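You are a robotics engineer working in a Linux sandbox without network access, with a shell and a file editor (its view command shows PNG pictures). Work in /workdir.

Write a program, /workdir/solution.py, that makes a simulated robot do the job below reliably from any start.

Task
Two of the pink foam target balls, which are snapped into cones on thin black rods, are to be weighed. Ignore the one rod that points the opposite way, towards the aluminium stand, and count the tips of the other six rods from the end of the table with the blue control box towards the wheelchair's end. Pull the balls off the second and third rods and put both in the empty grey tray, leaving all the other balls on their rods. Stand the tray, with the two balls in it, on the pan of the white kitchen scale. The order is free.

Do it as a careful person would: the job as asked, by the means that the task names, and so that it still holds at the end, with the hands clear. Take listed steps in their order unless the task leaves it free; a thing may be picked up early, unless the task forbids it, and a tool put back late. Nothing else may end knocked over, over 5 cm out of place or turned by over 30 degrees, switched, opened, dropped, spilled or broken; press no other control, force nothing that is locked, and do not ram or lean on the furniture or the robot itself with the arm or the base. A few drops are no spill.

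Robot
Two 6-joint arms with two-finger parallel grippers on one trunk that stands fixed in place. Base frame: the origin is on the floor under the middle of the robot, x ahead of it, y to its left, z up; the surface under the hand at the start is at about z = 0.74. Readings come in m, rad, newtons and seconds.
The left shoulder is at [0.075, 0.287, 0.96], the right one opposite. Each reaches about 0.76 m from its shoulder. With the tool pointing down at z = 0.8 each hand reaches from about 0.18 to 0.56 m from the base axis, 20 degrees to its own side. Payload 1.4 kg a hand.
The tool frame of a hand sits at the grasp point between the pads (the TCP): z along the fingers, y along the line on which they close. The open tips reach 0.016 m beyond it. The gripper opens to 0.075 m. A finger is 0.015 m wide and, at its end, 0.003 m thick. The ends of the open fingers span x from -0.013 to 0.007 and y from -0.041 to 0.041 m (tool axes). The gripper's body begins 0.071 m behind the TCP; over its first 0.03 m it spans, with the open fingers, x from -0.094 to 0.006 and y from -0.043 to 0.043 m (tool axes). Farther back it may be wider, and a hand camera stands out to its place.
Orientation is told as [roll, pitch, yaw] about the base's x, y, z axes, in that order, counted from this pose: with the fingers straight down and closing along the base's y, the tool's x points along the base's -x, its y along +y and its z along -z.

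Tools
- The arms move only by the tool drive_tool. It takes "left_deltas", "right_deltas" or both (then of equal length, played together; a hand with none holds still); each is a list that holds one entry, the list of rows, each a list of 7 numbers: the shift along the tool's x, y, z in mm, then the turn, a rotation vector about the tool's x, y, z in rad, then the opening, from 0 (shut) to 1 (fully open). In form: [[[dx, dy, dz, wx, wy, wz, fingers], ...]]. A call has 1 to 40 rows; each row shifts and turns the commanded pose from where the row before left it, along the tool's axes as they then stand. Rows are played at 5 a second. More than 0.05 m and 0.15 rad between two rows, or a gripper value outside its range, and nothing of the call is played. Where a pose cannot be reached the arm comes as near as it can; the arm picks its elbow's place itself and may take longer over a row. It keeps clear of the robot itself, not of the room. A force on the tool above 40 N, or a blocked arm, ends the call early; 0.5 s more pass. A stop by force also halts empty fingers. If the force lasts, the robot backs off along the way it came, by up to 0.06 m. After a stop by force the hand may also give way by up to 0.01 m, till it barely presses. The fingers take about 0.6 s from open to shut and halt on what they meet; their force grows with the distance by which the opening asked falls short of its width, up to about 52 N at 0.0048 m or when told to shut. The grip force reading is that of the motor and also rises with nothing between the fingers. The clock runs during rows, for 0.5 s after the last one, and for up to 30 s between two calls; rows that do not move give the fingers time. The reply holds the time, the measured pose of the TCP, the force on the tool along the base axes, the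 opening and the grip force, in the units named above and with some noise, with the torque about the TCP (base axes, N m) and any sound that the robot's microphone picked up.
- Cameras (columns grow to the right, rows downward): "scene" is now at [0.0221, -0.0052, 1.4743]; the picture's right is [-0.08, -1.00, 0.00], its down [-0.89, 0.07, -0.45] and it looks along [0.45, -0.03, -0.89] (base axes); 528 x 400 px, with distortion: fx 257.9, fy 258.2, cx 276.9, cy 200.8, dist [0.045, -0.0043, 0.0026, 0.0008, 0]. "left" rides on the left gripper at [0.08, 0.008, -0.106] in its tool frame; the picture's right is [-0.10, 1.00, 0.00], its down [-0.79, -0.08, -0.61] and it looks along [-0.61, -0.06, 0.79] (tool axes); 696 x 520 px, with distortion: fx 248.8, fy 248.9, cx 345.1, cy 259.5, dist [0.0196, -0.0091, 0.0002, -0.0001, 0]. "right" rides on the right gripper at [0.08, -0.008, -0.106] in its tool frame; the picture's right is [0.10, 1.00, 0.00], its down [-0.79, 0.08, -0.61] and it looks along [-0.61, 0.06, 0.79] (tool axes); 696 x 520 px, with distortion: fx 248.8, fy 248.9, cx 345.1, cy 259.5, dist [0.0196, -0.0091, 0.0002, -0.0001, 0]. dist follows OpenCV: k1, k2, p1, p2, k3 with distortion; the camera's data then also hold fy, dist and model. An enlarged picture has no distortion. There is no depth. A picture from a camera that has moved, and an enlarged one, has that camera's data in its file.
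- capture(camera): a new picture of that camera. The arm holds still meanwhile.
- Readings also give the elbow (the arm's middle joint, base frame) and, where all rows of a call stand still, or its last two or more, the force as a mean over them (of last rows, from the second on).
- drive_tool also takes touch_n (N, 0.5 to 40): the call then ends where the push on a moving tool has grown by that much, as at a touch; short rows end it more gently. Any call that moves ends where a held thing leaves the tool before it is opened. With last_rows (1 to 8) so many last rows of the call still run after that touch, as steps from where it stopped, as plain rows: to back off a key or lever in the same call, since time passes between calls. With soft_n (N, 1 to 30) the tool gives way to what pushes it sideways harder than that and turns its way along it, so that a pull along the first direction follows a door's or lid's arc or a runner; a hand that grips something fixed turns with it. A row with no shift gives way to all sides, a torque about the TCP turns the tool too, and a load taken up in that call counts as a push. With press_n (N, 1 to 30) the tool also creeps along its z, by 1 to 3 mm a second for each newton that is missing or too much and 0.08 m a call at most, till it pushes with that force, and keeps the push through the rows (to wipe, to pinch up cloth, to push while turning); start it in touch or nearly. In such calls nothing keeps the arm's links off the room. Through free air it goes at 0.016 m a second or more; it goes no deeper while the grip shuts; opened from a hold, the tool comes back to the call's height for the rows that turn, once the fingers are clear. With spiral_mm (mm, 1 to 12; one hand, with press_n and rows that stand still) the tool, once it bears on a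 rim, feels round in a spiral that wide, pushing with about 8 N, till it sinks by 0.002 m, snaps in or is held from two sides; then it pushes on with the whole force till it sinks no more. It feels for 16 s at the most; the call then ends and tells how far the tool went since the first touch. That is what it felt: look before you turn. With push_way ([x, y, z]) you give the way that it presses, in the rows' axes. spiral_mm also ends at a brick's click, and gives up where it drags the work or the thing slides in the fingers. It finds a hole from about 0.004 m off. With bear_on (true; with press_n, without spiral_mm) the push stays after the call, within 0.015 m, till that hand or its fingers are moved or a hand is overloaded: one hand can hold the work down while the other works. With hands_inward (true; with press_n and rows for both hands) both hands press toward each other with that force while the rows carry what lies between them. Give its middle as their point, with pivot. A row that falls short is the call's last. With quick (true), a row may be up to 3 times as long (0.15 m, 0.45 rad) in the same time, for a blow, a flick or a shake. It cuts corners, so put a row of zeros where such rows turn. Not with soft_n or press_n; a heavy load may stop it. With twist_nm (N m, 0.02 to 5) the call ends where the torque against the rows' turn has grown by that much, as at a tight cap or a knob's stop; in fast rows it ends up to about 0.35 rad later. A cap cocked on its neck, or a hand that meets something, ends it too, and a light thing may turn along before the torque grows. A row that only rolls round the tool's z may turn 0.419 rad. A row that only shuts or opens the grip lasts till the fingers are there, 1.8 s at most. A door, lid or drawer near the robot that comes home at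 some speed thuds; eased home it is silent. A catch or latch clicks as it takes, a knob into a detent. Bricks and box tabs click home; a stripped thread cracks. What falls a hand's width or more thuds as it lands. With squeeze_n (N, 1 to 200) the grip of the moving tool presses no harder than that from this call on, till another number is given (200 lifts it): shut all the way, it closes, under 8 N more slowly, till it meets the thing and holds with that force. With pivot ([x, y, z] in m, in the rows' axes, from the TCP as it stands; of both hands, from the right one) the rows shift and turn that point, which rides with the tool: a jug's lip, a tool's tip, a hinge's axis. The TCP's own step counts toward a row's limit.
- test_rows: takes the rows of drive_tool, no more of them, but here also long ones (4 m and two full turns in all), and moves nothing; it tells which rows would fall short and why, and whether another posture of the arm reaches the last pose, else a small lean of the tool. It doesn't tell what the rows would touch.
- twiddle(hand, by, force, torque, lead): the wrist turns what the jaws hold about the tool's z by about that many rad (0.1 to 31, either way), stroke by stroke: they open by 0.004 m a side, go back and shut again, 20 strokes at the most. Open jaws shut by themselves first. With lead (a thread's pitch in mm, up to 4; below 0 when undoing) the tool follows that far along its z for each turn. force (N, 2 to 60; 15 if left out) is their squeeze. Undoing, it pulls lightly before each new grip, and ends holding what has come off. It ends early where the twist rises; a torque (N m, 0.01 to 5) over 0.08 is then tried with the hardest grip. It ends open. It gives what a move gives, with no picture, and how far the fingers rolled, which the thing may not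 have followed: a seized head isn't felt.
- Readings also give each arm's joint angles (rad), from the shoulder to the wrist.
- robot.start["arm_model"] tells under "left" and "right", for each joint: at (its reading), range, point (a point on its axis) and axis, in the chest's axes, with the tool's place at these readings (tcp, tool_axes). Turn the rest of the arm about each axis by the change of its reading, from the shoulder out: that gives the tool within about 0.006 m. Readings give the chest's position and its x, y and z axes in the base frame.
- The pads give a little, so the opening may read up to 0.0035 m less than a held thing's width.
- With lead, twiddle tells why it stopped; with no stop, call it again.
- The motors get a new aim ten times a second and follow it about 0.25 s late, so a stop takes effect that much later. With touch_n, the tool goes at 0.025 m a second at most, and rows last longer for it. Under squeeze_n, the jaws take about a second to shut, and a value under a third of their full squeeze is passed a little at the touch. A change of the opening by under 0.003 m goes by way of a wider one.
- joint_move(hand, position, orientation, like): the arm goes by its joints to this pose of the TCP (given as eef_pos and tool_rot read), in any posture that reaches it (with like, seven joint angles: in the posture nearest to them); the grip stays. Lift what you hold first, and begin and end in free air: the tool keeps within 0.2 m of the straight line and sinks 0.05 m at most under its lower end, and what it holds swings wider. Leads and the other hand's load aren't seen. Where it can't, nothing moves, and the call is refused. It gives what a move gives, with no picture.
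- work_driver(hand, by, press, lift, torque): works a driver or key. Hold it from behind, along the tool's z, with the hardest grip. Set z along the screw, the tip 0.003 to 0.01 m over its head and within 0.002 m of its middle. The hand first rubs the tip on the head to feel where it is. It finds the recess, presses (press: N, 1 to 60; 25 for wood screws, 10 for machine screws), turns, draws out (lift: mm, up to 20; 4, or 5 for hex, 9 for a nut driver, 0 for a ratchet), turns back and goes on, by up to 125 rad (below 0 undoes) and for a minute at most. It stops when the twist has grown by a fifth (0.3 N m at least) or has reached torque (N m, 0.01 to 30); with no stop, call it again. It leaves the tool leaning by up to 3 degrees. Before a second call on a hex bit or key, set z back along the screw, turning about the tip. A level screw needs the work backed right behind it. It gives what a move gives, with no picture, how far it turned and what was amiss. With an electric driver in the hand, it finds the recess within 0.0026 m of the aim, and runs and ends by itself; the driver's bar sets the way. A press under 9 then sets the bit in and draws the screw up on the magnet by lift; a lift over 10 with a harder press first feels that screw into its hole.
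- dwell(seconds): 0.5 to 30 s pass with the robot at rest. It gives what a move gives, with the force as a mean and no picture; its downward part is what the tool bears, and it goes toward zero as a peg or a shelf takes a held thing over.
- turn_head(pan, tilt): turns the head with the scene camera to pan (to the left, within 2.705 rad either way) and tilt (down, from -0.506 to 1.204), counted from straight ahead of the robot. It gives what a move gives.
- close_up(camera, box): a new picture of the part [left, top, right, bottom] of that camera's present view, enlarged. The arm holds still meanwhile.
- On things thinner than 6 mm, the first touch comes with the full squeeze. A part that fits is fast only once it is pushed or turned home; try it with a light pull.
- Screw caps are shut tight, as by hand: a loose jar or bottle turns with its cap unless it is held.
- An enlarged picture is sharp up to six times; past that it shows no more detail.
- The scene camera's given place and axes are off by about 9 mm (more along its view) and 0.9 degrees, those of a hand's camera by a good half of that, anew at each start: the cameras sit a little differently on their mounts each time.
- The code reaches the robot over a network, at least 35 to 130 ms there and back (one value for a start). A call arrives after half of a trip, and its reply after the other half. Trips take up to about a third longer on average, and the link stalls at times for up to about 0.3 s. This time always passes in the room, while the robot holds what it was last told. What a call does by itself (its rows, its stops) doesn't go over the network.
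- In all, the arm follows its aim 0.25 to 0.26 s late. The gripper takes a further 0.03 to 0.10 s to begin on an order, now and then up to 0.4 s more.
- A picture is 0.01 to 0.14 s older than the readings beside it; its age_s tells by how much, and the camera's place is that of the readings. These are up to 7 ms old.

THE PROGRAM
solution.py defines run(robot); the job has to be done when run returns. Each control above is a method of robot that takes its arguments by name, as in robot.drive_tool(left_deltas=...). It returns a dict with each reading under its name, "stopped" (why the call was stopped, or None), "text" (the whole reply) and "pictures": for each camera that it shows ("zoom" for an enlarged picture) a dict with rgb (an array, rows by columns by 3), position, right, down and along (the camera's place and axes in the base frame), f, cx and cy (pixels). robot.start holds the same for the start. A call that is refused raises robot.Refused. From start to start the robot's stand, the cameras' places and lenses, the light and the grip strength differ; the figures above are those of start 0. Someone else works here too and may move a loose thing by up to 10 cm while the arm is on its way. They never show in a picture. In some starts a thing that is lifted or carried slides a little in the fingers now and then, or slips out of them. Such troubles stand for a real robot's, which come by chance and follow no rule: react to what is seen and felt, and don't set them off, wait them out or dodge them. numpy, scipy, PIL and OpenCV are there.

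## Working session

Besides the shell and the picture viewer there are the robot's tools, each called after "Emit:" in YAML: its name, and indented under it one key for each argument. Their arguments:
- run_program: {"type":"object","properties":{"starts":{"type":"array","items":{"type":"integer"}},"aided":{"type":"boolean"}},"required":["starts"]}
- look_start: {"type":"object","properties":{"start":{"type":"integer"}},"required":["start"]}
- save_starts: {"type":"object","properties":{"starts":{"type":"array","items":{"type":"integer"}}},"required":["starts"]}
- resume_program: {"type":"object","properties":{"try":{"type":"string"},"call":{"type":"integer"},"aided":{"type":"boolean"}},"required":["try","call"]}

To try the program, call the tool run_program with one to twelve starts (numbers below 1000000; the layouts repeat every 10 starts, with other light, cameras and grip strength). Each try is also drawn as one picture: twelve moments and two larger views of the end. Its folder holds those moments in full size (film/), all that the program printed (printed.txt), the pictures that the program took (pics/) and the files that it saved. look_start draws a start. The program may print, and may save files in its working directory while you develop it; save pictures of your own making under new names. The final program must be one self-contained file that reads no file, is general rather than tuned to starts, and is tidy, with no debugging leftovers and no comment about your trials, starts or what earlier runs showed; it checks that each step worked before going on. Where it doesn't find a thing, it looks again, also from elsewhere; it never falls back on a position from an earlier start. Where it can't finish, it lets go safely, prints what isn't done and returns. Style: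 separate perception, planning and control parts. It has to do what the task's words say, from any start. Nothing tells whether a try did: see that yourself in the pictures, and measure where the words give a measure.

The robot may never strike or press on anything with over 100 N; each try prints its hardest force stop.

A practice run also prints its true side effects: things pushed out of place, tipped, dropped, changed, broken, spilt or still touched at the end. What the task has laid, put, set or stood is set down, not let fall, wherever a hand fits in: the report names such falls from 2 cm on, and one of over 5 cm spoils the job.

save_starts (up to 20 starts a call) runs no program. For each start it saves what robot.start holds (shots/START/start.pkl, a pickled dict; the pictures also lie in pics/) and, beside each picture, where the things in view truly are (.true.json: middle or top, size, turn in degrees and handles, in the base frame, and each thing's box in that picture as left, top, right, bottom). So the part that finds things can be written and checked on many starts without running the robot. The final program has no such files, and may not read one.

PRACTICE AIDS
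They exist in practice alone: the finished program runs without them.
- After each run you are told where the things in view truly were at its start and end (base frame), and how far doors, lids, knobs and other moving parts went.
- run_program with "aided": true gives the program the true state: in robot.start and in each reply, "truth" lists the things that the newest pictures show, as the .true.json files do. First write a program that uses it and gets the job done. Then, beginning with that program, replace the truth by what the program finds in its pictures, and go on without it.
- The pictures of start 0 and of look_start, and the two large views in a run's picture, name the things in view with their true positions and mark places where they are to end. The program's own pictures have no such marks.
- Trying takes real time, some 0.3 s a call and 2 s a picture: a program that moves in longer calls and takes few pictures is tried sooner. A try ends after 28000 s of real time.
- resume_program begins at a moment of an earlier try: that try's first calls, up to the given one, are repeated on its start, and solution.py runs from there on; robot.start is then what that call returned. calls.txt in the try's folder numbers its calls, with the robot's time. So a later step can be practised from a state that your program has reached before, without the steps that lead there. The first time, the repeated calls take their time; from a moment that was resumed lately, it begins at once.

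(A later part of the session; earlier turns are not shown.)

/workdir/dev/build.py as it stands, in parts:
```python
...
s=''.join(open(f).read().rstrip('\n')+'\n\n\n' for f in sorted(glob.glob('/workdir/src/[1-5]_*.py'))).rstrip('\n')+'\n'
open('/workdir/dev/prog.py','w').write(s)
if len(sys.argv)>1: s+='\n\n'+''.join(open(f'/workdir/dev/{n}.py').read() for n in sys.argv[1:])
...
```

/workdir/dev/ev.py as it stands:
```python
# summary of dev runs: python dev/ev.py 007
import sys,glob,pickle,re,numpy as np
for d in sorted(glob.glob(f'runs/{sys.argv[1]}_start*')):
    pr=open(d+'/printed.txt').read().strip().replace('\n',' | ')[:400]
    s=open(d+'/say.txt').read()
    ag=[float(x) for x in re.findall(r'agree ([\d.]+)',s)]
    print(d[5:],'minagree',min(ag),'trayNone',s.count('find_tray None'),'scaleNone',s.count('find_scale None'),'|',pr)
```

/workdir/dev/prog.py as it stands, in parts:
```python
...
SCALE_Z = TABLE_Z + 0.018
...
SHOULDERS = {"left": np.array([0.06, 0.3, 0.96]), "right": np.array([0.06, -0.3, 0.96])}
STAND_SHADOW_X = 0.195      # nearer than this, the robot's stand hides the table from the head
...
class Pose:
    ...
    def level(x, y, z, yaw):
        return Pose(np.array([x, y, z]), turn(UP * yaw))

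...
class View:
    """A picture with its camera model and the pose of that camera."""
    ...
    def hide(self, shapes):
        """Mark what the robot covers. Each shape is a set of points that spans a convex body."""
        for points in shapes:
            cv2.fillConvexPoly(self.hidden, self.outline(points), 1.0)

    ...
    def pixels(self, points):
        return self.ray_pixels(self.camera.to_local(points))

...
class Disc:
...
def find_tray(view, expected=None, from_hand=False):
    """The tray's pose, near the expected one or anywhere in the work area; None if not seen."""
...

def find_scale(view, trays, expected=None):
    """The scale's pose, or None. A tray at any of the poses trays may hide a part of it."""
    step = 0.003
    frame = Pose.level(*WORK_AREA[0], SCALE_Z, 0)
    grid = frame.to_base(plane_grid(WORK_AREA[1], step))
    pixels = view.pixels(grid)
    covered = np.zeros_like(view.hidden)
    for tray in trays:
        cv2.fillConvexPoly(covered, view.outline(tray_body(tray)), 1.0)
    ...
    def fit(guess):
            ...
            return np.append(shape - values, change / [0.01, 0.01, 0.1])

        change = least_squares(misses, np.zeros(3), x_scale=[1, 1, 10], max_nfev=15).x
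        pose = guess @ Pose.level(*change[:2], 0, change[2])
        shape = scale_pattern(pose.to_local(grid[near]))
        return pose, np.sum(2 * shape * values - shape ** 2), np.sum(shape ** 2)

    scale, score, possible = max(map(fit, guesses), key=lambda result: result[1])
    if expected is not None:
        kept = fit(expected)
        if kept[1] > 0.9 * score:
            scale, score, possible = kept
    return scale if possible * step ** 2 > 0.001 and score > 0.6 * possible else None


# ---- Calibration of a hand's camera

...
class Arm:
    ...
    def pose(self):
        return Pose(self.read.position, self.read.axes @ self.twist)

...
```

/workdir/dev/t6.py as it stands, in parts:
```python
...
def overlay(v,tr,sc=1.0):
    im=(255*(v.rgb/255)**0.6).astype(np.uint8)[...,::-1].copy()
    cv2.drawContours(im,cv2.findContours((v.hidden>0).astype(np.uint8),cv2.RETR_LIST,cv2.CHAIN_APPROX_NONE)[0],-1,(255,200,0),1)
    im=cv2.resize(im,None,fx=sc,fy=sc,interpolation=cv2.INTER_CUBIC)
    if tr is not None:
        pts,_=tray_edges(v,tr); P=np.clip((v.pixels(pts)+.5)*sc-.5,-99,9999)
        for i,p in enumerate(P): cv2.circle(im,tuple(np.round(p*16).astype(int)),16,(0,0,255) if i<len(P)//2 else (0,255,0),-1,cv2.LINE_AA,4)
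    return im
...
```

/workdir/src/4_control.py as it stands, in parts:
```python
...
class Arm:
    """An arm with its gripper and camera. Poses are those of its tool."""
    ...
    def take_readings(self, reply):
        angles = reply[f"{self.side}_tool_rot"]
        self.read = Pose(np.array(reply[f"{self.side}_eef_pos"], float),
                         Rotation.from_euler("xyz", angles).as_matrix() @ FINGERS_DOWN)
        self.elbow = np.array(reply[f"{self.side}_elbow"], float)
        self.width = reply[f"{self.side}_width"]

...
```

Emit:
run_program:
  starts: [3,4,5,6,7,8]
  aided: true

```text
start 3: the program ran to its end; ended at 806 s after 730 calls; force stops 2, the hardest at 40 N; side effects: none; picture: runs/007_start3/film.png
truly, at the start (base frame, m): fifth target rod middle [0.617, -0.127, 0.774], turned to 0.0 degrees (shut 0.0, open 8.0); second target rod middle [0.602, 0.054, 0.774], turned to 0.0 degrees (shut 0.0, open 8.0); ball tray middle [0.3, -0.13, 0.757], turned 0.0 degrees; kitchen scale pan top [0.298, 0.17, 0.758], turned -90.0 degrees; kitchen scale middle [0.28, 0.17, 0.749], turned -90.0 degrees; kitchen scale tare button middle [0.194, 0.115, 0.759], slid to -0.0 (shut 0.0, open 0.002); foam ball middle [0.526, 0.049, 0.772], turned -87.0 degrees; foam ball middle [0.52, -0.427, 0.783], turned -57.0 degrees; foam ball middle [0.515, -0.338, 0.77], turned -53.0 degrees; sixth target rod middle [0.597, -0.377, 0.783], turned to 0.0 degrees (shut 0.0, open 8.0); foam ball middle [0.558, -0.142, 0.773], turned -75.0 degrees; foam ball middle [0.691, 0.163, 0.772], turned -83.0 degrees; fourth target rod middle [0.597, -0.277, 0.772], turned to 0.0 degrees (shut 0.0, open 8.0)
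truly, at the end (base frame, m): fifth target rod middle [0.617, -0.127, 0.774], turned to -0.0 degrees (shut 0.0, open 8.0); second target rod middle [0.602, 0.054, 0.773], turned to 0.0 degrees (shut 0.0, open 8.0); ball tray middle [0.325, -0.041, 0.757], turned -3.0 degrees; kitchen scale pan top [0.298, 0.17, 0.758], turned -90.0 degrees; foam ball middle [0.299, -0.052, 0.776], turned -58.0 degrees; foam ball middle [0.325, 0.036, 0.775], turned -164.0 degrees; kitchen scale tare button middle [0.194, 0.115, 0.759], slid to -0.0 (shut 0.0, open 0.002); kitchen scale middle [0.28, 0.17, 0.749], turned -90.0 degrees; foam ball middle [0.515, -0.338, 0.77], turned -53.0 degrees; fourth target rod middle [0.597, -0.277, 0.772], turned to 0.0 degrees (shut 0.0, open 8.0); foam ball middle [0.52, -0.427, 0.783], turned -57.0 degrees; tumbler middle [0.495, 0.58, 0.786], turned -90.0 degrees; sixth target rod middle [0.597, -0.377, 0.783], turned to 0.0 degrees (shut 0.0, open 8.0); lid middle [0.63, 0.58, 0.9], turned -60.0 degrees
truly, parts that move: fifth target rod turns from 0 (shut) to 8 (open) degrees: 0 at the start, -0.1 to 0 on the way, -0 at the end; second target rod turns from 0 (shut) to 8 (open) degrees: 0 at the start, 0 to 0.2 on the way, 0 at the end; kitchen scale tare button slides from 0 (shut) to 2 (open) mm: -0 at the start, -0 to -0 on the way, -0 at the end; sixth target rod turns from 0 (shut) to 8 (open) degrees: 0 at the start, 0 to 0 on the way, 0 at the end; fourth target rod turns from 0 (shut) to 8 (open) degrees: 0 at the start, 0 to 0 on the way, 0 at the end; first target rod turns from 0 (shut) to 8 (open) degrees: -0 at the start, -0 to -0 on the way, -0 at the end; fifth servo bracket turns from -1 (shut) to 90 (open) degrees: -1.4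 at the start, -1.6 to -1.4 on the way, -1.4 at the end; second servo bracket turns from -1 (shut) to 90 (open) degrees: -1.2 at the start, -1.3 to 0.6 on the way, -1.3 at the end
Setback: the tray could not be centred over the pan.
Setback: the tray could not be centred over the pan.
Setback: the tray could not be centred over the pan.
Setback: the right arm stopped: stopped in row 1 (right hand): the force on the tool passed its limit at 40 N (the readings are from after the stop); the commanded pose is now the measured one.
Setback: the tray could not be centred over the pan.
Setback: the tray could not be centred over the pan.
Setback: the tray could not be centred over the pan.
Setback: the right arm stopped: stopped in row 1 (right hand): the force on the tool passed its limit at 40 N (the readings are from after the stop); the commanded pose is now the measured one.
Setback: the tray could not be centred over the pan.
Setback: the tray could not be centred over the pan.
Setback: the tray could not be centred over the pan.
Setback: the right hand lost its load.
Setback: the right arm stopped: stopped in row 1 (right hand): the held thing left the tool; the commanded pose is now the measured one.
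Not done: the tray does not stand on the pan.

start 4: the program ran to its end; ended at 189 s after 167 calls; force stops 0; side effects: none; picture: runs/007_start4/film.png
truly, at the start (base frame, m): fifth target rod middle [0.667, -0.127, 0.774], turned to 0.0 degrees (shut 0.0, open 8.0); second target rod middle [0.652, 0.054, 0.774], turned to 0.0 degrees (shut 0.0, open 8.0); ball tray middle [0.35, -0.13, 0.757], turned 0.0 degrees; kitchen scale pan top [0.348, 0.17, 0.758], turned -90.0 degrees; kitchen scale tare button middle [0.244, 0.115, 0.759], slid to -0.0 (shut 0.0, open 0.002); kitchen scale middle [0.33, 0.17, 0.749], turned -90.0 degrees; foam ball middle [0.608, -0.142, 0.773], turned -75.0 degrees; foam ball middle [0.565, -0.338, 0.77], turned -53.0 degrees; foam ball middle [0.576, 0.049, 0.772], turned -87.0 degrees; fourth target rod middle [0.647, -0.277, 0.772], turned to 0.0 degrees (shut 0.0, open 8.0); foam ball middle [0.57, -0.427, 0.783], turned -57.0 degrees; sixth target rod middle [0.647, -0.377, 0.783], turned to 0.0 degrees (shut 0.0, open 8.0)
truly, at the end (base frame, m): fifth target rod middle [0.667, -0.127, 0.774], turned to -0.0 degrees (shut 0.0, open 8.0); second target rod middle [0.652, 0.053, 0.773], turned to -0.0 degrees (shut 0.0, open 8.0); ball tray middle [0.347, 0.172, 0.775], turned 1.0 degrees; kitchen scale pan top [0.348, 0.17, 0.758], turned -90.0 degrees; foam ball middle [0.32, 0.203, 0.793], turned -150.0 degrees; kitchen scale middle [0.33, 0.17, 0.749], turned -90.0 degrees; foam ball middle [0.371, 0.12, 0.794], turned -63.0 degrees; foam ball middle [0.57, -0.427, 0.783], turned -57.0 degrees; kitchen scale tare button middle [0.244, 0.115, 0.759], slid to -0.0 (shut 0.0, open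 0.002); foam ball middle [0.565, -0.338, 0.77], turned -53.0 degrees; tumbler middle [0.545, 0.58, 0.786], turned -90.0 degrees
truly, parts that move: fifth target rod turns from 0 (shut) to 8 (open) degrees: 0 at the start, 0 to 0.2 on the way, -0 at the end; second target rod turns from 0 (shut) to 8 (open) degrees: 0 at the start, -0.3 to 0.3 on the way, -0 at the end; kitchen scale tare button slides from 0 (shut) to 2 (open) mm: -0 at the start, -0 to -0 on the way, -0 at the end; fourth target rod turns from 0 (shut) to 8 (open) degrees: 0 at the start, 0 to 0 on the way, 0 at the end; sixth target rod turns from 0 (shut) to 8 (open) degrees: 0 at the start, 0 to 0 on the way, 0 at the end; first target rod turns from 0 (shut) to 8 (open) degrees: -0 at the start, -0 to -0 on the way, -0 at the end; fifth servo bracket turns from -1 (shut) to 90 (open) degrees: -1.4 at the start, -1.6 to -1.4 on the way, -1.4 at the end; second servo bracket turns from -1 (shut) to 90 (open) degrees: -1.2 at the start, -1.4 to 0.9 on the way, -1.4 at the end
Setback: the left arm stopped: stopped in row 6 (left hand): the held thing left the tool; the commanded pose is now the measured one.
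Done.

start 5: the program ran to its end; ended at 1044 s after 877 calls; force stops 1, the hardest at 40 N; side effects: none; picture: runs/007_start5/film.png
truly, at the start (base frame, m): fifth target rod middle [0.617, -0.077, 0.774], turned to 0.0 degrees (shut 0.0, open 8.0); second target rod middle [0.602, 0.104, 0.774], turned to 0.0 degrees (shut 0.0, open 8.0); ball tray middle [0.3, -0.08, 0.757], turned 0.0 degrees; kitchen scale pan top [0.298, 0.22, 0.758], turned -90.0 degrees; kitchen scale middle [0.28, 0.22, 0.749], turned -90.0 degrees; kitchen scale tare button middle [0.194, 0.165, 0.759], slid to -0.0 (shut 0.0, open 0.002); foam ball middle [0.526, 0.099, 0.772], turned -87.0 degrees; foam ball middle [0.558, -0.092, 0.773], turned -75.0 degrees; foam ball middle [0.515, -0.288, 0.77], turned -53.0 degrees; fourth target rod middle [0.597, -0.227, 0.772], turned to 0.0 degrees (shut 0.0, open 8.0); foam ball middle [0.52, -0.377, 0.783], turned -57.0 degrees; sixth target rod middle [0.597, -0.327, 0.783], turned to 0.0 degrees (shut 0.0, open 8.0); foam ball middle [0.691, 0.213, 0.772], turned -83.0 degrees
truly, at the end (base frame, m): fifth target rod middle [0.617, -0.077, 0.774], turned to -0.0 degrees (shut 0.0, open 8.0); second target rod middle [0.602, 0.104, 0.777], turned to 0.0 degrees (shut 0.0, open 8.0); ball tray middle [0.321, -0.103, 0.757], turned -2.0 degrees; kitchen scale pan top [0.298, 0.22, 0.758], turned -90.0 degrees; kitchen scale middle [0.28, 0.22, 0.749], turned -90.0 degrees; foam ball middle [0.311, -0.179, 0.776], turned 25.0 degrees; foam ball middle [0.52, -0.377, 0.783], turned -57.0 degrees; kitchen scale tare button middle [0.194, 0.165, 0.759], slid to -0.0 (shut 0.0, open 0.002); foam ball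 middle [0.515, -0.288, 0.77], turned -53.0 degrees; foam ball middle [0.306, -0.118, 0.775], turned 141.0 degrees; tumbler middle [0.495, 0.63, 0.786], turned -90.0 degrees; sixth target rod middle [0.597, -0.327, 0.783], turned to 0.0 degrees (shut 0.0, open 8.0); lid middle [0.63, 0.63, 0.9], turned -60.0 degrees
truly, parts that move: fifth target rod turns from 0 (shut) to 8 (open) degrees: 0 at the start, 0 to 0.1 on the way, -0 at the end; second target rod turns from 0 (shut) to 8 (open) degrees: 0 at the start, -0.2 to 0 on the way, 0 at the end; kitchen scale tare button slides from 0 (shut) to 2 (open) mm: -0 at the start, -0 to -0 on the way, -0 at the end; fourth target rod turns from 0 (shut) to 8 (open) degrees: 0 at the start, 0 to 0 on the way, 0 at the end; sixth target rod turns from 0 (shut) to 8 (open) degrees: 0 at the start, 0 to 0 on the way, 0 at the end; first target rod turns from 0 (shut) to 8 (open) degrees: -0 at the start, -0 to -0 on the way, -0 at the end; fifth servo bracket turns from -1 (shut) to 90 (open) degrees: -1.4 at the start, -1.4 to -1.4 on the way, -1.4 at the end; second servo bracket turns from -1 (shut) to 90 (open) degrees: -1.2 at the start, -1.4 to -0.4 on the way, -0.4 at the end
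Setback: the tray could not be centred over the pan.
Setback: the tray could not be centred over the pan.
Setback: the tray could not be centred over the pan.
Setback: the left arm stopped: stopped in row 1 (left hand): the force on the tool passed its limit at 40 N (the readings are from after the stop); the commanded pose is now the measured one.
Setback: the tray could not be centred over the pan.
Setback: the tray could not be centred over the pan.
Setback: the tray could not be centred over the pan.
Setback: the tray could not be centred over the pan.
Setback: the tray could not be centred over the pan.
Setback: the tray could not be centred over the pan.
Setback: the tray could not be centred over the pan.
Setback: the tray could not be centred over the pan.
Not done: the tray does not stand on the pan.

start 6: the program ran to its end; ended at 1006 s after 945 calls; force stops 0; side effects: none; picture: runs/007_start6/film.png
truly, at the start (base frame, m): fifth target rod middle [0.617, -0.127, 0.774], turned to 0.0 degrees (shut 0.0, open 8.0); second target rod middle [0.602, 0.054, 0.774], turned to 0.0 degrees (shut 0.0, open 8.0); ball tray middle [0.3, -0.13, 0.757], turned 0.0 degrees; kitchen scale pan top [0.298, 0.17, 0.758], turned -90.0 degrees; kitchen scale middle [0.28, 0.17, 0.749], turned -90.0 degrees; kitchen scale tare button middle [0.194, 0.115, 0.759], slid to -0.0 (shut 0.0, open 0.002); foam ball middle [0.526, 0.049, 0.772], turned -87.0 degrees; foam ball middle [0.558, -0.142, 0.773], turned -75.0 degrees; foam ball middle [0.515, -0.338, 0.77], turned -53.0 degrees; fourth target rod middle [0.597, -0.277, 0.772], turned to 0.0 degrees (shut 0.0, open 8.0); foam ball middle [0.52, -0.427, 0.783], turned -57.0 degrees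; foam ball middle [0.691, 0.163, 0.772], turned -83.0 degrees; sixth target rod middle [0.597, -0.377, 0.783], turned to 0.0 degrees (shut 0.0, open 8.0)
truly, at the end (base frame, m): fifth target rod middle [0.617, -0.127, 0.774], turned to -0.0 degrees (shut 0.0, open 8.0); second target rod middle [0.602, 0.054, 0.773], turned to -0.0 degrees (shut 0.0, open 8.0); ball tray middle [0.307, -0.149, 0.757], turned -2.0 degrees; kitchen scale pan top [0.298, 0.17, 0.758], turned -90.0 degrees; foam ball middle [0.279, -0.182, 0.776], turned -63.0 degrees; foam ball middle [0.52, -0.427, 0.783], turned -57.0 degrees; kitchen scale middle [0.28, 0.17, 0.749], turned -90.0 degrees; foam ball middle [0.515, -0.338, 0.77], turned -53.0 degrees; tumbler middle [0.495, 0.58, 0.786], turned -90.0 degrees; kitchen scale tare button middle [0.194, 0.115, 0.759], slid to -0.0 (shut 0.0, open 0.002); foam ball middle [0.303, -0.098, 0.775], turned -154.0 degrees; sixth target rod middle [0.597, -0.377, 0.783], turned to 0.0 degrees (shut 0.0, open 8.0); lid middle [0.63, 0.58, 0.9], turned -60.0 degrees; fourth target rod middle [0.597, -0.277, 0.772], turned to 0.0 degrees (shut 0.0, open 8.0)
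truly, parts that move: fifth target rod turns from 0 (shut) to 8 (open) degrees: 0 at the start, 0 to 0.1 on the way, -0 at the end; second target rod turns from 0 (shut) to 8 (open) degrees: 0 at the start, -0.4 to 0 on the way, -0 at the end; kitchen scale tare button slides from 0 (shut) to 2 (open) mm: -0 at the start, -0 to -0 on the way, -0 at the end; fourth target rod turns from 0 (shut) to 8 (open) degrees: 0 at the start, 0 to 0 on the way, 0 at the end; sixth target rod turns from 0 (shut) to 8 (open) degrees: 0 at the start, 0 to 0 on the way, 0 at the end; first target rod turns from 0 (shut) to 8 (open) degrees: -0 at the start, -0 to -0 on the way, -0 at the end; fifth servo bracket turns from -1 (shut) to 90 (open) degrees: -1.4 at the start, -1.4 to -1.4 on the way, -1.4 at the end; second servo bracket turns from -1 (shut) to 90 (open) degrees: -1.2 at the start, -1.4 to 0.7 on the way, -1.4 at the end
Setback: the tray could not be centred over the pan.
Setback: the tray could not be centred over the pan.
Setback: the tray could not be centred over the pan.
Setback: the tray could not be centred over the pan.
Setback: the tray could not be centred over the pan.
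Setback: the tray could not be centred over the pan.
Setback: the tray could not be centred over the pan.
Setback: the tray could not be centred over the pan.
Setback: the tray could not be centred over the pan.
Setback: the tray could not be centred over the pan.
Setback: the tray could not be centred over the pan.
Setback: the tray could not be centred over the pan.
Not done: the tray does not stand on the pan.

start 7: the program ran to its end; ended at 176 s after 158 calls; force stops 0; side effects: none; picture: runs/007_start7/film.png
truly, at the start (base frame, m): fifth target rod middle [0.667, -0.127, 0.774], turned to 0.0 degrees (shut 0.0, open 8.0); second target rod middle [0.652, 0.054, 0.774], turned to 0.0 degrees (shut 0.0, open 8.0); ball tray middle [0.35, -0.13, 0.757], turned 0.0 degrees; kitchen scale pan top [0.348, 0.17, 0.758], turned -90.0 degrees; kitchen scale tare button middle [0.244, 0.115, 0.759], slid to -0.0 (shut 0.0, open 0.002); kitchen scale middle [0.33, 0.17, 0.749], turned -90.0 degrees; foam ball middle [0.576, 0.049, 0.772], turned -87.0 degrees; foam ball middle [0.608, -0.142, 0.773], turned -75.0 degrees; foam ball middle [0.565, -0.338, 0.77], turned -53.0 degrees; fourth target rod middle [0.647, -0.277, 0.772], turned to 0.0 degrees (shut 0.0, open 8.0); foam ball middle [0.57, -0.427, 0.783], turned -57.0 degrees
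truly, at the end (base frame, m): fifth target rod middle [0.667, -0.127, 0.774], turned to -0.0 degrees (shut 0.0, open 8.0); second target rod middle [0.652, 0.054, 0.773], turned to 0.0 degrees (shut 0.0, open 8.0); ball tray middle [0.349, 0.17, 0.775], turned 2.0 degrees; kitchen scale pan top [0.348, 0.17, 0.758], turned -90.0 degrees; foam ball middle [0.32, 0.211, 0.793], turned -146.0 degrees; kitchen scale middle [0.33, 0.17, 0.749], turned -90.0 degrees; foam ball middle [0.376, 0.131, 0.794], turned -63.0 degrees; kitchen scale tare button middle [0.244, 0.115, 0.759], slid to -0.0 (shut 0.0, open 0.002); foam ball middle [0.57, -0.427, 0.783], turned -57.0 degrees; foam ball middle [0.565, -0.338, 0.77], turned -53.0 degrees; tumbler middle [0.545, 0.58, 0.786], turned -90.0 degrees
truly, parts that move: fifth target rod turns from 0 (shut) to 8 (open) degrees: 0 at the start, 0 to 0 on the way, -0 at the end; second target rod turns from 0 (shut) to 8 (open) degrees: 0 at the start, 0 to 0.4 on the way, 0 at the end; kitchen scale tare button slides from 0 (shut) to 2 (open) mm: -0 at the start, -0 to -0 on the way, -0 at the end; fourth target rod turns from 0 (shut) to 8 (open) degrees: 0 at the start, 0 to 0 on the way, 0 at the end; first target rod turns from 0 (shut) to 8 (open) degrees: -0 at the start, -0 to -0 on the way, -0 at the end; fifth servo bracket turns from -1 (shut) to 90 (open) degrees: -1.4 at the start, -2 to -1.4 on the way, -1.4 at the end; second servo bracket turns from -1 (shut) to 90 (open) degrees: -1.2 at the start, -2.2 to 0.2 on the way, -1.4 at the end; fourth servo bracket turns from -1 (shut) to 90 (open) degrees: -1.1 at the start, -1.1 to -1.1 on the way, -1.1 at the end
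Done.

start 8: the program ran to its end; ended at 573 s after 517 calls; force stops 0; side effects: none; picture: runs/007_start8/film.png
truly, at the start (base frame, m): fifth target rod middle [0.617, -0.077, 0.774], turned to 0.0 degrees (shut 0.0, open 8.0); second target rod middle [0.602, 0.104, 0.774], turned to 0.0 degrees (shut 0.0, open 8.0); ball tray middle [0.3, -0.08, 0.757], turned 0.0 degrees; kitchen scale pan top [0.298, 0.22, 0.758], turned -90.0 degrees; kitchen scale middle [0.28, 0.22, 0.749], turned -90.0 degrees; kitchen scale tare button middle [0.194, 0.165, 0.759], slid to -0.0 (shut 0.0, open 0.002); foam ball middle [0.52, -0.377, 0.783], turned -57.0 degrees; foam ball middle [0.515, -0.288, 0.77], turned -53.0 degrees; foam ball middle [0.526, 0.099, 0.772], turned -87.0 degrees; sixth target rod middle [0.597, -0.326, 0.783], turned to 0.0 degrees (shut 0.0, open 8.0); fourth target rod middle [0.597, -0.227, 0.772], turned to 0.0 degrees (shut 0.0, open 8.0)
truly, at the end (base frame, m): fifth target rod middle [0.617, -0.077, 0.773], turned to 0.0 degrees (shut 0.0, open 8.0); second target rod middle [0.602, 0.104, 0.774], turned to -0.0 degrees (shut 0.0, open 8.0); ball tray middle [0.307, -0.075, 0.757], turned -1.0 degrees; kitchen scale pan top [0.298, 0.22, 0.758], turned -90.0 degrees; kitchen scale middle [0.28, 0.22, 0.749], turned -90.0 degrees; foam ball middle [0.52, -0.377, 0.783], turned -57.0 degrees; kitchen scale tare button middle [0.194, 0.165, 0.759], slid to -0.0 (shut 0.0, open 0.002); foam ball middle [0.515, -0.288, 0.77], turned -53.0 degrees; tumbler middle [0.495, 0.63, 0.786], turned -90.0 degrees; foam ball middle [0.281, -0.078, 0.776], turned -47.0 degrees; sixth target rod middle [0.597, -0.326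, 0.783], turned to 0.0 degrees (shut 0.0, open 8.0); lid middle [0.63, 0.63, 0.9], turned -60.0 degrees
truly, parts that move: fifth target rod turns from 0 (shut) to 8 (open) degrees: 0 at the start, 0 to 0 on the way, 0 at the end; second target rod turns from 0 (shut) to 8 (open) degrees: 0 at the start, -0.4 to 0 on the way, -0 at the end; kitchen scale tare button slides from 0 (shut) to 2 (open) mm: -0 at the start, -0 to -0 on the way, -0 at the end; sixth target rod turns from 0 (shut) to 8 (open) degrees: 0 at the start, 0 to 0 on the way, 0 at the end; fourth target rod turns from 0 (shut) to 8 (open) degrees: 0 at the start, 0 to 0 on the way, 0 at the end; first target rod turns from 0 (shut) to 8 (open) degrees: -0 at the start, -0 to -0 on the way, -0 at the end; fifth servo bracket turns from -1 (shut) to 90 (open) degrees: -1.4 at the start, -1.8 to -1.4 on the way, -1.8 at the end; second servo bracket turns from -1 (shut) to 90 (open) degrees: -1.2 at the start, -1.2 to -1 on the way, -1 at the end
Setback: the tray could not be centred over the pan.
Setback: the right hand lost its load.
Setback: the right arm stopped: stopped in row 2 (right hand): the held thing left the tool; the commanded pose is now the measured one.
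Setback: the pan is out of this hand's reach.
Setback: the pan is out of this hand's reach.
Setback: the tray could not be centred over the pan.
Setback: the right hand lost its load.
Setback: the right arm stopped: stopped in row 2 (right hand): the held thing left the tool; the commanded pose is now the measured one.
Setback: the pan is out of this hand's reach.
Setback: the right hand lost its load.
Setback: the right arm stopped: stopped in row 2 (right hand): the held thing left the tool; the commanded pose is now the measured one.
Setback: the pan is out of this hand's reach.
Not done: the tray does not stand on the pan.
```

```bash
cd /workdir; python dev/ev.py 007
```

```text
007_start3 minagree 0.58 trayNone 0 scaleNone 72 | Setback: the tray could not be centred over the pan. | Setback: the tray could not be centred over the pan. | Setback: the tray could not be centred over the pan. | Setback: the right arm stopped: stopped in row 1 (right hand): the force on the tool passed its limit at 40 N (the readings are from after the stop); the commanded pose is now the measured one. | Setback: the tray could not be centred 
007_start4 minagree 0.51 trayNone 0 scaleNone 0 | Setback: the left arm stopped: stopped in row 6 (left hand): the held thing left the tool; the commanded pose is now the measured one. | Done.
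007_start5 minagree 0.51 trayNone 0 scaleNone 92 | Setback: the tray could not be centred over the pan. | Setback: the tray could not be centred over the pan. | Setback: the tray could not be centred over the pan. | Setback: the left arm stopped: stopped in row 1 (left hand): the force on the tool passed its limit at 40 N (the readings are from after the stop); the commanded pose is now the measured one. | Setback: the tray could not be centred ov
007_start6 minagree 0.64 trayNone 0 scaleNone 72 | Setback: the tray could not be centred over the pan. | Setback: the tray could not be centred over the pan. | Setback: the tray could not be centred over the pan. | Setback: the tray could not be centred over the pan. | Setback: the tray could not be centred over the pan. | Setback: the tray could not be centred over the pan. | Setback: the tray could not be centred over the pan. | Setback: the tr
007_start7 minagree 0.59 trayNone 0 scaleNone 0 | Done.
007_start8 minagree 0.52 trayNone 0 scaleNone 21 | Setback: the tray could not be centred over the pan. | Setback: the right hand lost its load. | Setback: the right arm stopped: stopped in row 2 (right hand): the held thing left the tool; the commanded pose is now the measured one. | Setback: the pan is out of this hand's reach. | Setback: the pan is out of this hand's reach. | Setback: the tray could not be centred over the pan. | Setback: the r
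```

```bash
cd /workdir; for s in 3 5 6 8; do grep -B2 -m1 "find_scale None" runs/007_start$s/say.txt | cut -c1-120; done; cat > dev/t7.py <<'E'
import sys,pickle,re
sys.path.insert(0,'dev')
from t6 import *
def headcase(log,i,side='left'):
    class R: start=log[0][2]
    arm=Arm(R,side); arm.take_readings([x[2] for x in log[:i] if 'left_eef_pos' in x[2]][-1])
    v=View(log[i][2]['pictures']['zoom']); return v,arm
if __name__=='__main__':
    ims=[]
    for s in (3,5,6,8):
        L=open(f'runs/007_start{s}/say.txt').read().split('\n'); j=[k for k,l in enumerate(L) if 'find_scale None' in l][1]
        i=int(re.match(r'#(\d+)',L[j-2]).group(1)); x=[float(a) for a in re.search(r'\[(.*?)\]',L[j-1]).group(1).split()]
        log=pickle.load(open(f'runs/007_start{s}/log.pkl','rb')); v,arm=headcase(log,i)
        tr=find_tray(v,Pose.level(*np.array(x)/1e3,0)); v.hide(arm.links); im=overlay(v,tr,1.4)
        P=v.pixels(np.array([[STAND_SHADOW_X,y,SCALE_Z] for y in(-.3,.4)]))*1.4; cv2.line(im,*[tuple(p) for p in P.astype(int).tolist()],(0,255,255),1)
        ims.append(im[120:520,:560])
    cv2.imwrite('view/a.png',np.vstack([np.hstack(ims[j:j+2]) for j in (0,2)]))
E
python dev/t7.py
```

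```text
#127 close_up scene 
   find_tray [292.3 165.  779.6] yaw 1.4 tilt 1.5 agree 0.61
   find_scale None
#126 close_up scene 
   find_tray [302.6  90.4 776.5] yaw -1.1 tilt 1.9 agree 0.66
   find_scale None
#125 close_up scene 
   find_tray [308.6 186.4 776.9] yaw 0.9 tilt 1.3 agree 0.71
   find_scale None
#126 close_up scene 
   find_tray [306.8 233.8 770.1] yaw 0.1 tilt 0.0 agree 0.60
   find_scale None
```

View /workdir/view/a.png

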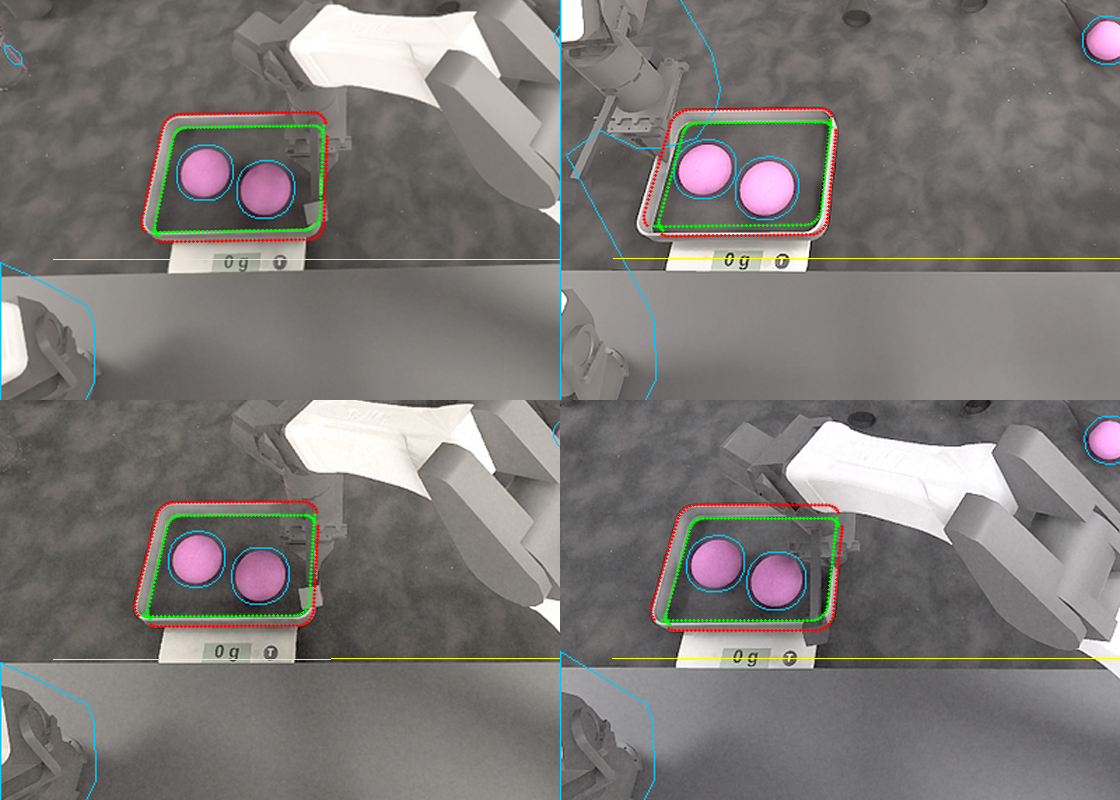

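```bash
cd /workdir; cat > dev/t8.py <<'E'
import sys,pickle,re,glob,os
sys.path.insert(0,'dev')
from t7 import *
# collect head cases (close-up, arm masks, tray guess, truth) from dev runs
def cases(run,maxper=10):
    out=[]
    for d in sorted(glob.glob(f'runs/{run}_start*')):
        L=open(d+'/say.txt').read().split('\n'); log=pickle.load(open(d+'/log.pkl','rb')); n=0; first=None
        class R: start=log[0][2]
        for j,l in enumerate(L):
            if 'close_up scene' in l and 'find_tray [' in L[j+1]:
                i=int(re.match(r'#(\d+)',l).group(1)); last=[x[2] for x in log[:i] if 'left_eef_pos' in x[2]][-1]
                x=np.array([float(a) for a in re.search(r'\[(.*?)\]',L[j+1]).group(1).split()])/1e3; yaw=float(re.search(r'yaw (\S+)',L[j+1]).group(1))
                arms=[Arm(R,s) for s in SHOULDERS]; [a.take_readings(last) for a in arms]
                links=[k for a in arms if a.pose.position[2]<.9 for k in a.links]
                tru={t['name']:t for t in log[i][2].get('truth',[]) if 'centre' in t}
                out.append(dict(run=d[5:],i=i,pic=log[i][2]['pictures']['zoom'],links=links,tray=(*x,np.radians(yaw)),truth=tru)); n+=1
                if n>=maxper: break
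    return out
if __name__=='__main__': pickle.dump(cases(sys.argv[1]),open(f'dev/cases{sys.argv[1]}.pkl','wb'))
E
python dev/t8.py 007; cat > dev/t9.py <<'E'
import sys,pickle,time
sys.path.insert(0,'dev')
import prog; from prog import *
np.set_printoptions(precision=1,suppress=True,linewidth=170)
src=open('dev/prog.py').read()
if len(sys.argv)>2: exec(src[src.index('def find_scale'):src.index('# ---- Calibration')].replace("    if expected is not None:\n        kept = fit(expected)\n","    print('   white',white,'table',table,'best',scale.position*1e3,round(score),round(possible))\n    if expected is not None:\n        kept = fit(expected); print('   kept',kept[0].position*1e3,round(kept[1]),round(kept[2]))\n"))
first={}
for c in pickle.load(open(f'dev/cases{sys.argv[1]}.pkl','rb')):
    if len(sys.argv)>2 and c['run'] in first and c['i'] not in (125,126,127): continue
    v=View(c['pic']); v.hide(c['links']); tr=Pose.level(*c['tray']); t=time.time()
    s=find_scale(v,[tr],first.get(c['run'])); new=c['run'] not in first; first.setdefault(c['run'],s)
    if new: print('\n'+c['run'],end=': ')
    print(s and f"{(s.position-first[c['run']].position)[:2]*1e3}{np.degrees(s.yaw):.0f}",end=' ')
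E
python dev/t9.py 007 dbg
```

```text
   white 254.60359 table 55.792942 best [275.2 171.1 758. ] 3406 3505

007_start3: [0. 0.]1    white 202.78941 table 54.054825 best [287.7 171.4 758. ] 113 211
   kept [285.9 173.4 758. ] 113 211
None    white 254.8509 table 65.12414 best [328.9 175.4 758. ] 4038 3971

007_start4: [0. 0.]0    white 254.97961 table 63.202087 best [284.9 244.5 758. ] 3723 3640

007_start5: [0. 0.]-0    white 254.55115 table 62.83127 best [265.3 246.5 758. ] 1363 2137
   kept [278.8 246.4 758. ] 1363 2181
[-6.2  1.9]1    white 254.76802 table 57.834625 best [291.3 183.8 758. ] 3610 3726

007_start6: [0. 0.]0    white 195.37962 table 48.783394 best [293.1 180.1 758. ] 150 509
   kept [292.2 181.8 758. ] 150 512
None    white 254.86868 table 66.69193 best [329.1 192.6 758. ] 4019 3965

007_start7: [0. 0.]-0    white 254.80142 table 53.633987 best [327.2 190.7 758. ] 890 871
   kept [327.2 190.7 758. ] 890 871
[-1.9 -1.9]-0    white 254.79474 table 61.835644 best [285.4 233.  758. ] 3703 3645

007_start8: [0. 0.]-0    white 236.17024 table 51.477543 best [111.1 240.7 758. ] 165 380
   kept [293.1 231.3 758. ] 152 453
None 
```

```bash
cd /workdir; f(){ sed -e 's/ g [0-9.]*//; s/  */ /g; s/ rot \[[^]]*\]//; s/stopped in row//; s/the commanded pose.*//; s/(.foam ball[^)]*)[^)]*),\?//g' | cut -c1-135; }; echo == 3; grep -m1 -B13 "passed its limit" runs/007_start3/say.txt | f; echo == 5;  grep -m1 -B9 "passed its limit" runs/007_start5/say.txt | f; echo == 8; grep -m1 -B7 -A5 "lost its load" runs/007_start8/say.txt | f; echo == 4; grep -m1 -B6 -A9 "left the tool" runs/007_start4/say.txt | f
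```

```text
== 3
#283 t=310.4 r [295.3 68.3 801.2] F [-2.2 -2.2 -2.7] w 2.6 
#284 t=311.2 r [294.5 67.6 801.6] F [-3. -2.3 -3.3] w 2.6 
#285 t=313.0 r [294.8 9.7 802. ] F [ 4.4 5.3 -4.4] w 2.6 
#286 t=315.0 r [298.3 -50.7 802.4] F [ 2.9 4.2 -2.9] w 2.7 
#287 t=317.0 r [ 298.6 -111.6 805.5] F [ 3.5 2. -2.7] w 2.4 
#288 t=318.8 r [ 299.9 -167.2 805.9] F [ 3.4 2. -2.4] w 2.4 
#289 t=320.8 r [ 301. -231.2 806.4] F [ 3. 1.4 -2.5] w 2.4 
#290 t=322.2 r [ 303.9 -229.2 779.7] F [0.3 1.1 7.3] w 2.4 
#291 t=323.0 r [ 304.6 -228.5 777.4] F [-1.2 -1.1 12.7] w 2.4 
#292 t=323.8 r [ 304.7 -228.9 777.1] F [-0.6 -1.1 17.1] w 2.4 
#293 t=324.6 r [ 304.4 -228.7 776.4] F [-3.6 -2.2 21.8] w 2.4 
#294 t=325.4 r [ 304.4 -228.7 776.1] F [-3.2 -2.3 26.2] w 2.4 
 put_back None
#295 t=326.3 r [ 299.8 -232.1 761.2] F [ 0.8 -0.1 1.4] w 30.4  1 (right hand): the force on the tool passed its limit at 40 N (the read
== 5
#300 t=352.2 l [294. 120.3 805.6] F [-3.9 3.2 -1.6] w 2.5 
#301 t=354.0 l [298.9 70.1 804.9] F [-2.3 2.8 -1.7] w 2.6 
#302 t=355.8 l [298.8 18.1 804.5] F [-5.7 6.2 -0.4] w 2.4 
#303 t=357.2 l [301.6 13.9 780.6] F [ 3.4 -2.1 5.3] w 2.4 
#304 t=358.1 l [302.5 14.1 777. ] F [1.1 1. 6.5] w 2.4 
#305 t=358.9 l [302.3 14. 776.7] F [2.4 0.4 9.2] w 2.4 
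#306 t=359.7 l [302. 13.9 776.4] F [-0.6 2.4 12.2] w 2.4 
#307 t=360.6 l [301.8 13.9 776.3] F [-1.3 2.9 12.3] w 2.4 
 put_back None
#308 t=361.7 l [299.3 16.7 761.7] F [0.7 0.2 1.5] w 30.4  1 (left hand): the force on the tool passed its limit at 40 N (the readings a
== 8
 home_in None
#185 t=197.9 r [ 296.8 -178.3 770.5] F [-0.7 -0.5 1.7] w 2.5 
#186 t=198.7 r [ 296.8 -178.3 770.5] F [-1.2 -0.8 1.2] w 2.5 
 grip None
#187 t=200.0 r [ 288.5 -184.2 798.1] F [-0.5 -0.2 -6.5] w 2.5 
#188 t=200.8 r [ 294.8 -181.8 803.9] F [ 3. 1.3 -4.4] w 2.5 
#189 t=201.6 r [ 298.1 -177.3 807.9] F [ 0.8 -0.2 -1.3] w 0.0 
 ! lift Setback('the right hand lost its load')
 ! stand_tray_on_scale Setback('the right hand lost its load')
#190 t=202.3 r [ 299.1 -177.4 808.9] F [-0.3 -0.3 1.9] w 0.0  2 (right hand): the held thing left the tool; 
#191 t=203.3 r [ 298.1 -176.9 836.7] F [ 0.3 0.3 -2.8] w 0.0 
#192 t=204.2 r [ 298.7 -176.8 868.2] F [ 0.1 -0.7 -3.2] w 0.0 
#193 t=206.8 r [ 250.3 -419.1 998.4] F [-3.6 4.2 -3.5] w 75.0 
== 4
 lift None
#116 capture left [('ball tray', (0.349, -0.128, 0.787), -1.0, 2),  ]
 find_tray [ 346.9 -123.4 775.5] yaw -1.2 tilt 1.7 agree 0.98
#117 close_up scene 
 find_tray [ 349.5 -133.5 771.8] yaw -0.3 tilt 0.0 agree 0.61
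 find_scale [326.4 173.1 758. ] yaw 0.1 tilt 0.0
#118 t=131.4 l [346.8 30.1 813.7] F [-1.8 0.3 0.1] w 0.0  6 (left hand): the held thing left the tool; 
 ! stand_tray_on_scale Setback('the left arm stopped:  6 (left hand): the held thing left the tool; 
#119 t=132.8 l [347.5 29. 866.6] F [-1.1 0.3 -2.3] w 0.0 
#120 t=136.4 l [250. 418.2 999.2] F [-4.9 -3.5 -4.2] w 74.5 
#122 capture scene [('ball tray', (0.347, -0.11, 0.757), 0.0, 0),  ]
#123 close_up scene 
 find_tray [ 348.8 -108.3 740. ] yaw -0.8 tilt 0.0 agree 0.68
 find_scale [328.9 175.4 758. ] yaw 0.1 tilt 0.0
 scene ('[ 348.8 -108.3 740. ] yaw -0.8 tilt 0.0', '[328.9 175.4 758. ] yaw 0.1 tilt 0.0', '([322.1 -80.9 775.1], [ 374.1 -167.3 775.1]
 plan_pinch (left, [347.3 -0.2 770. ] rpy [ 0. -0. -0.8])
```

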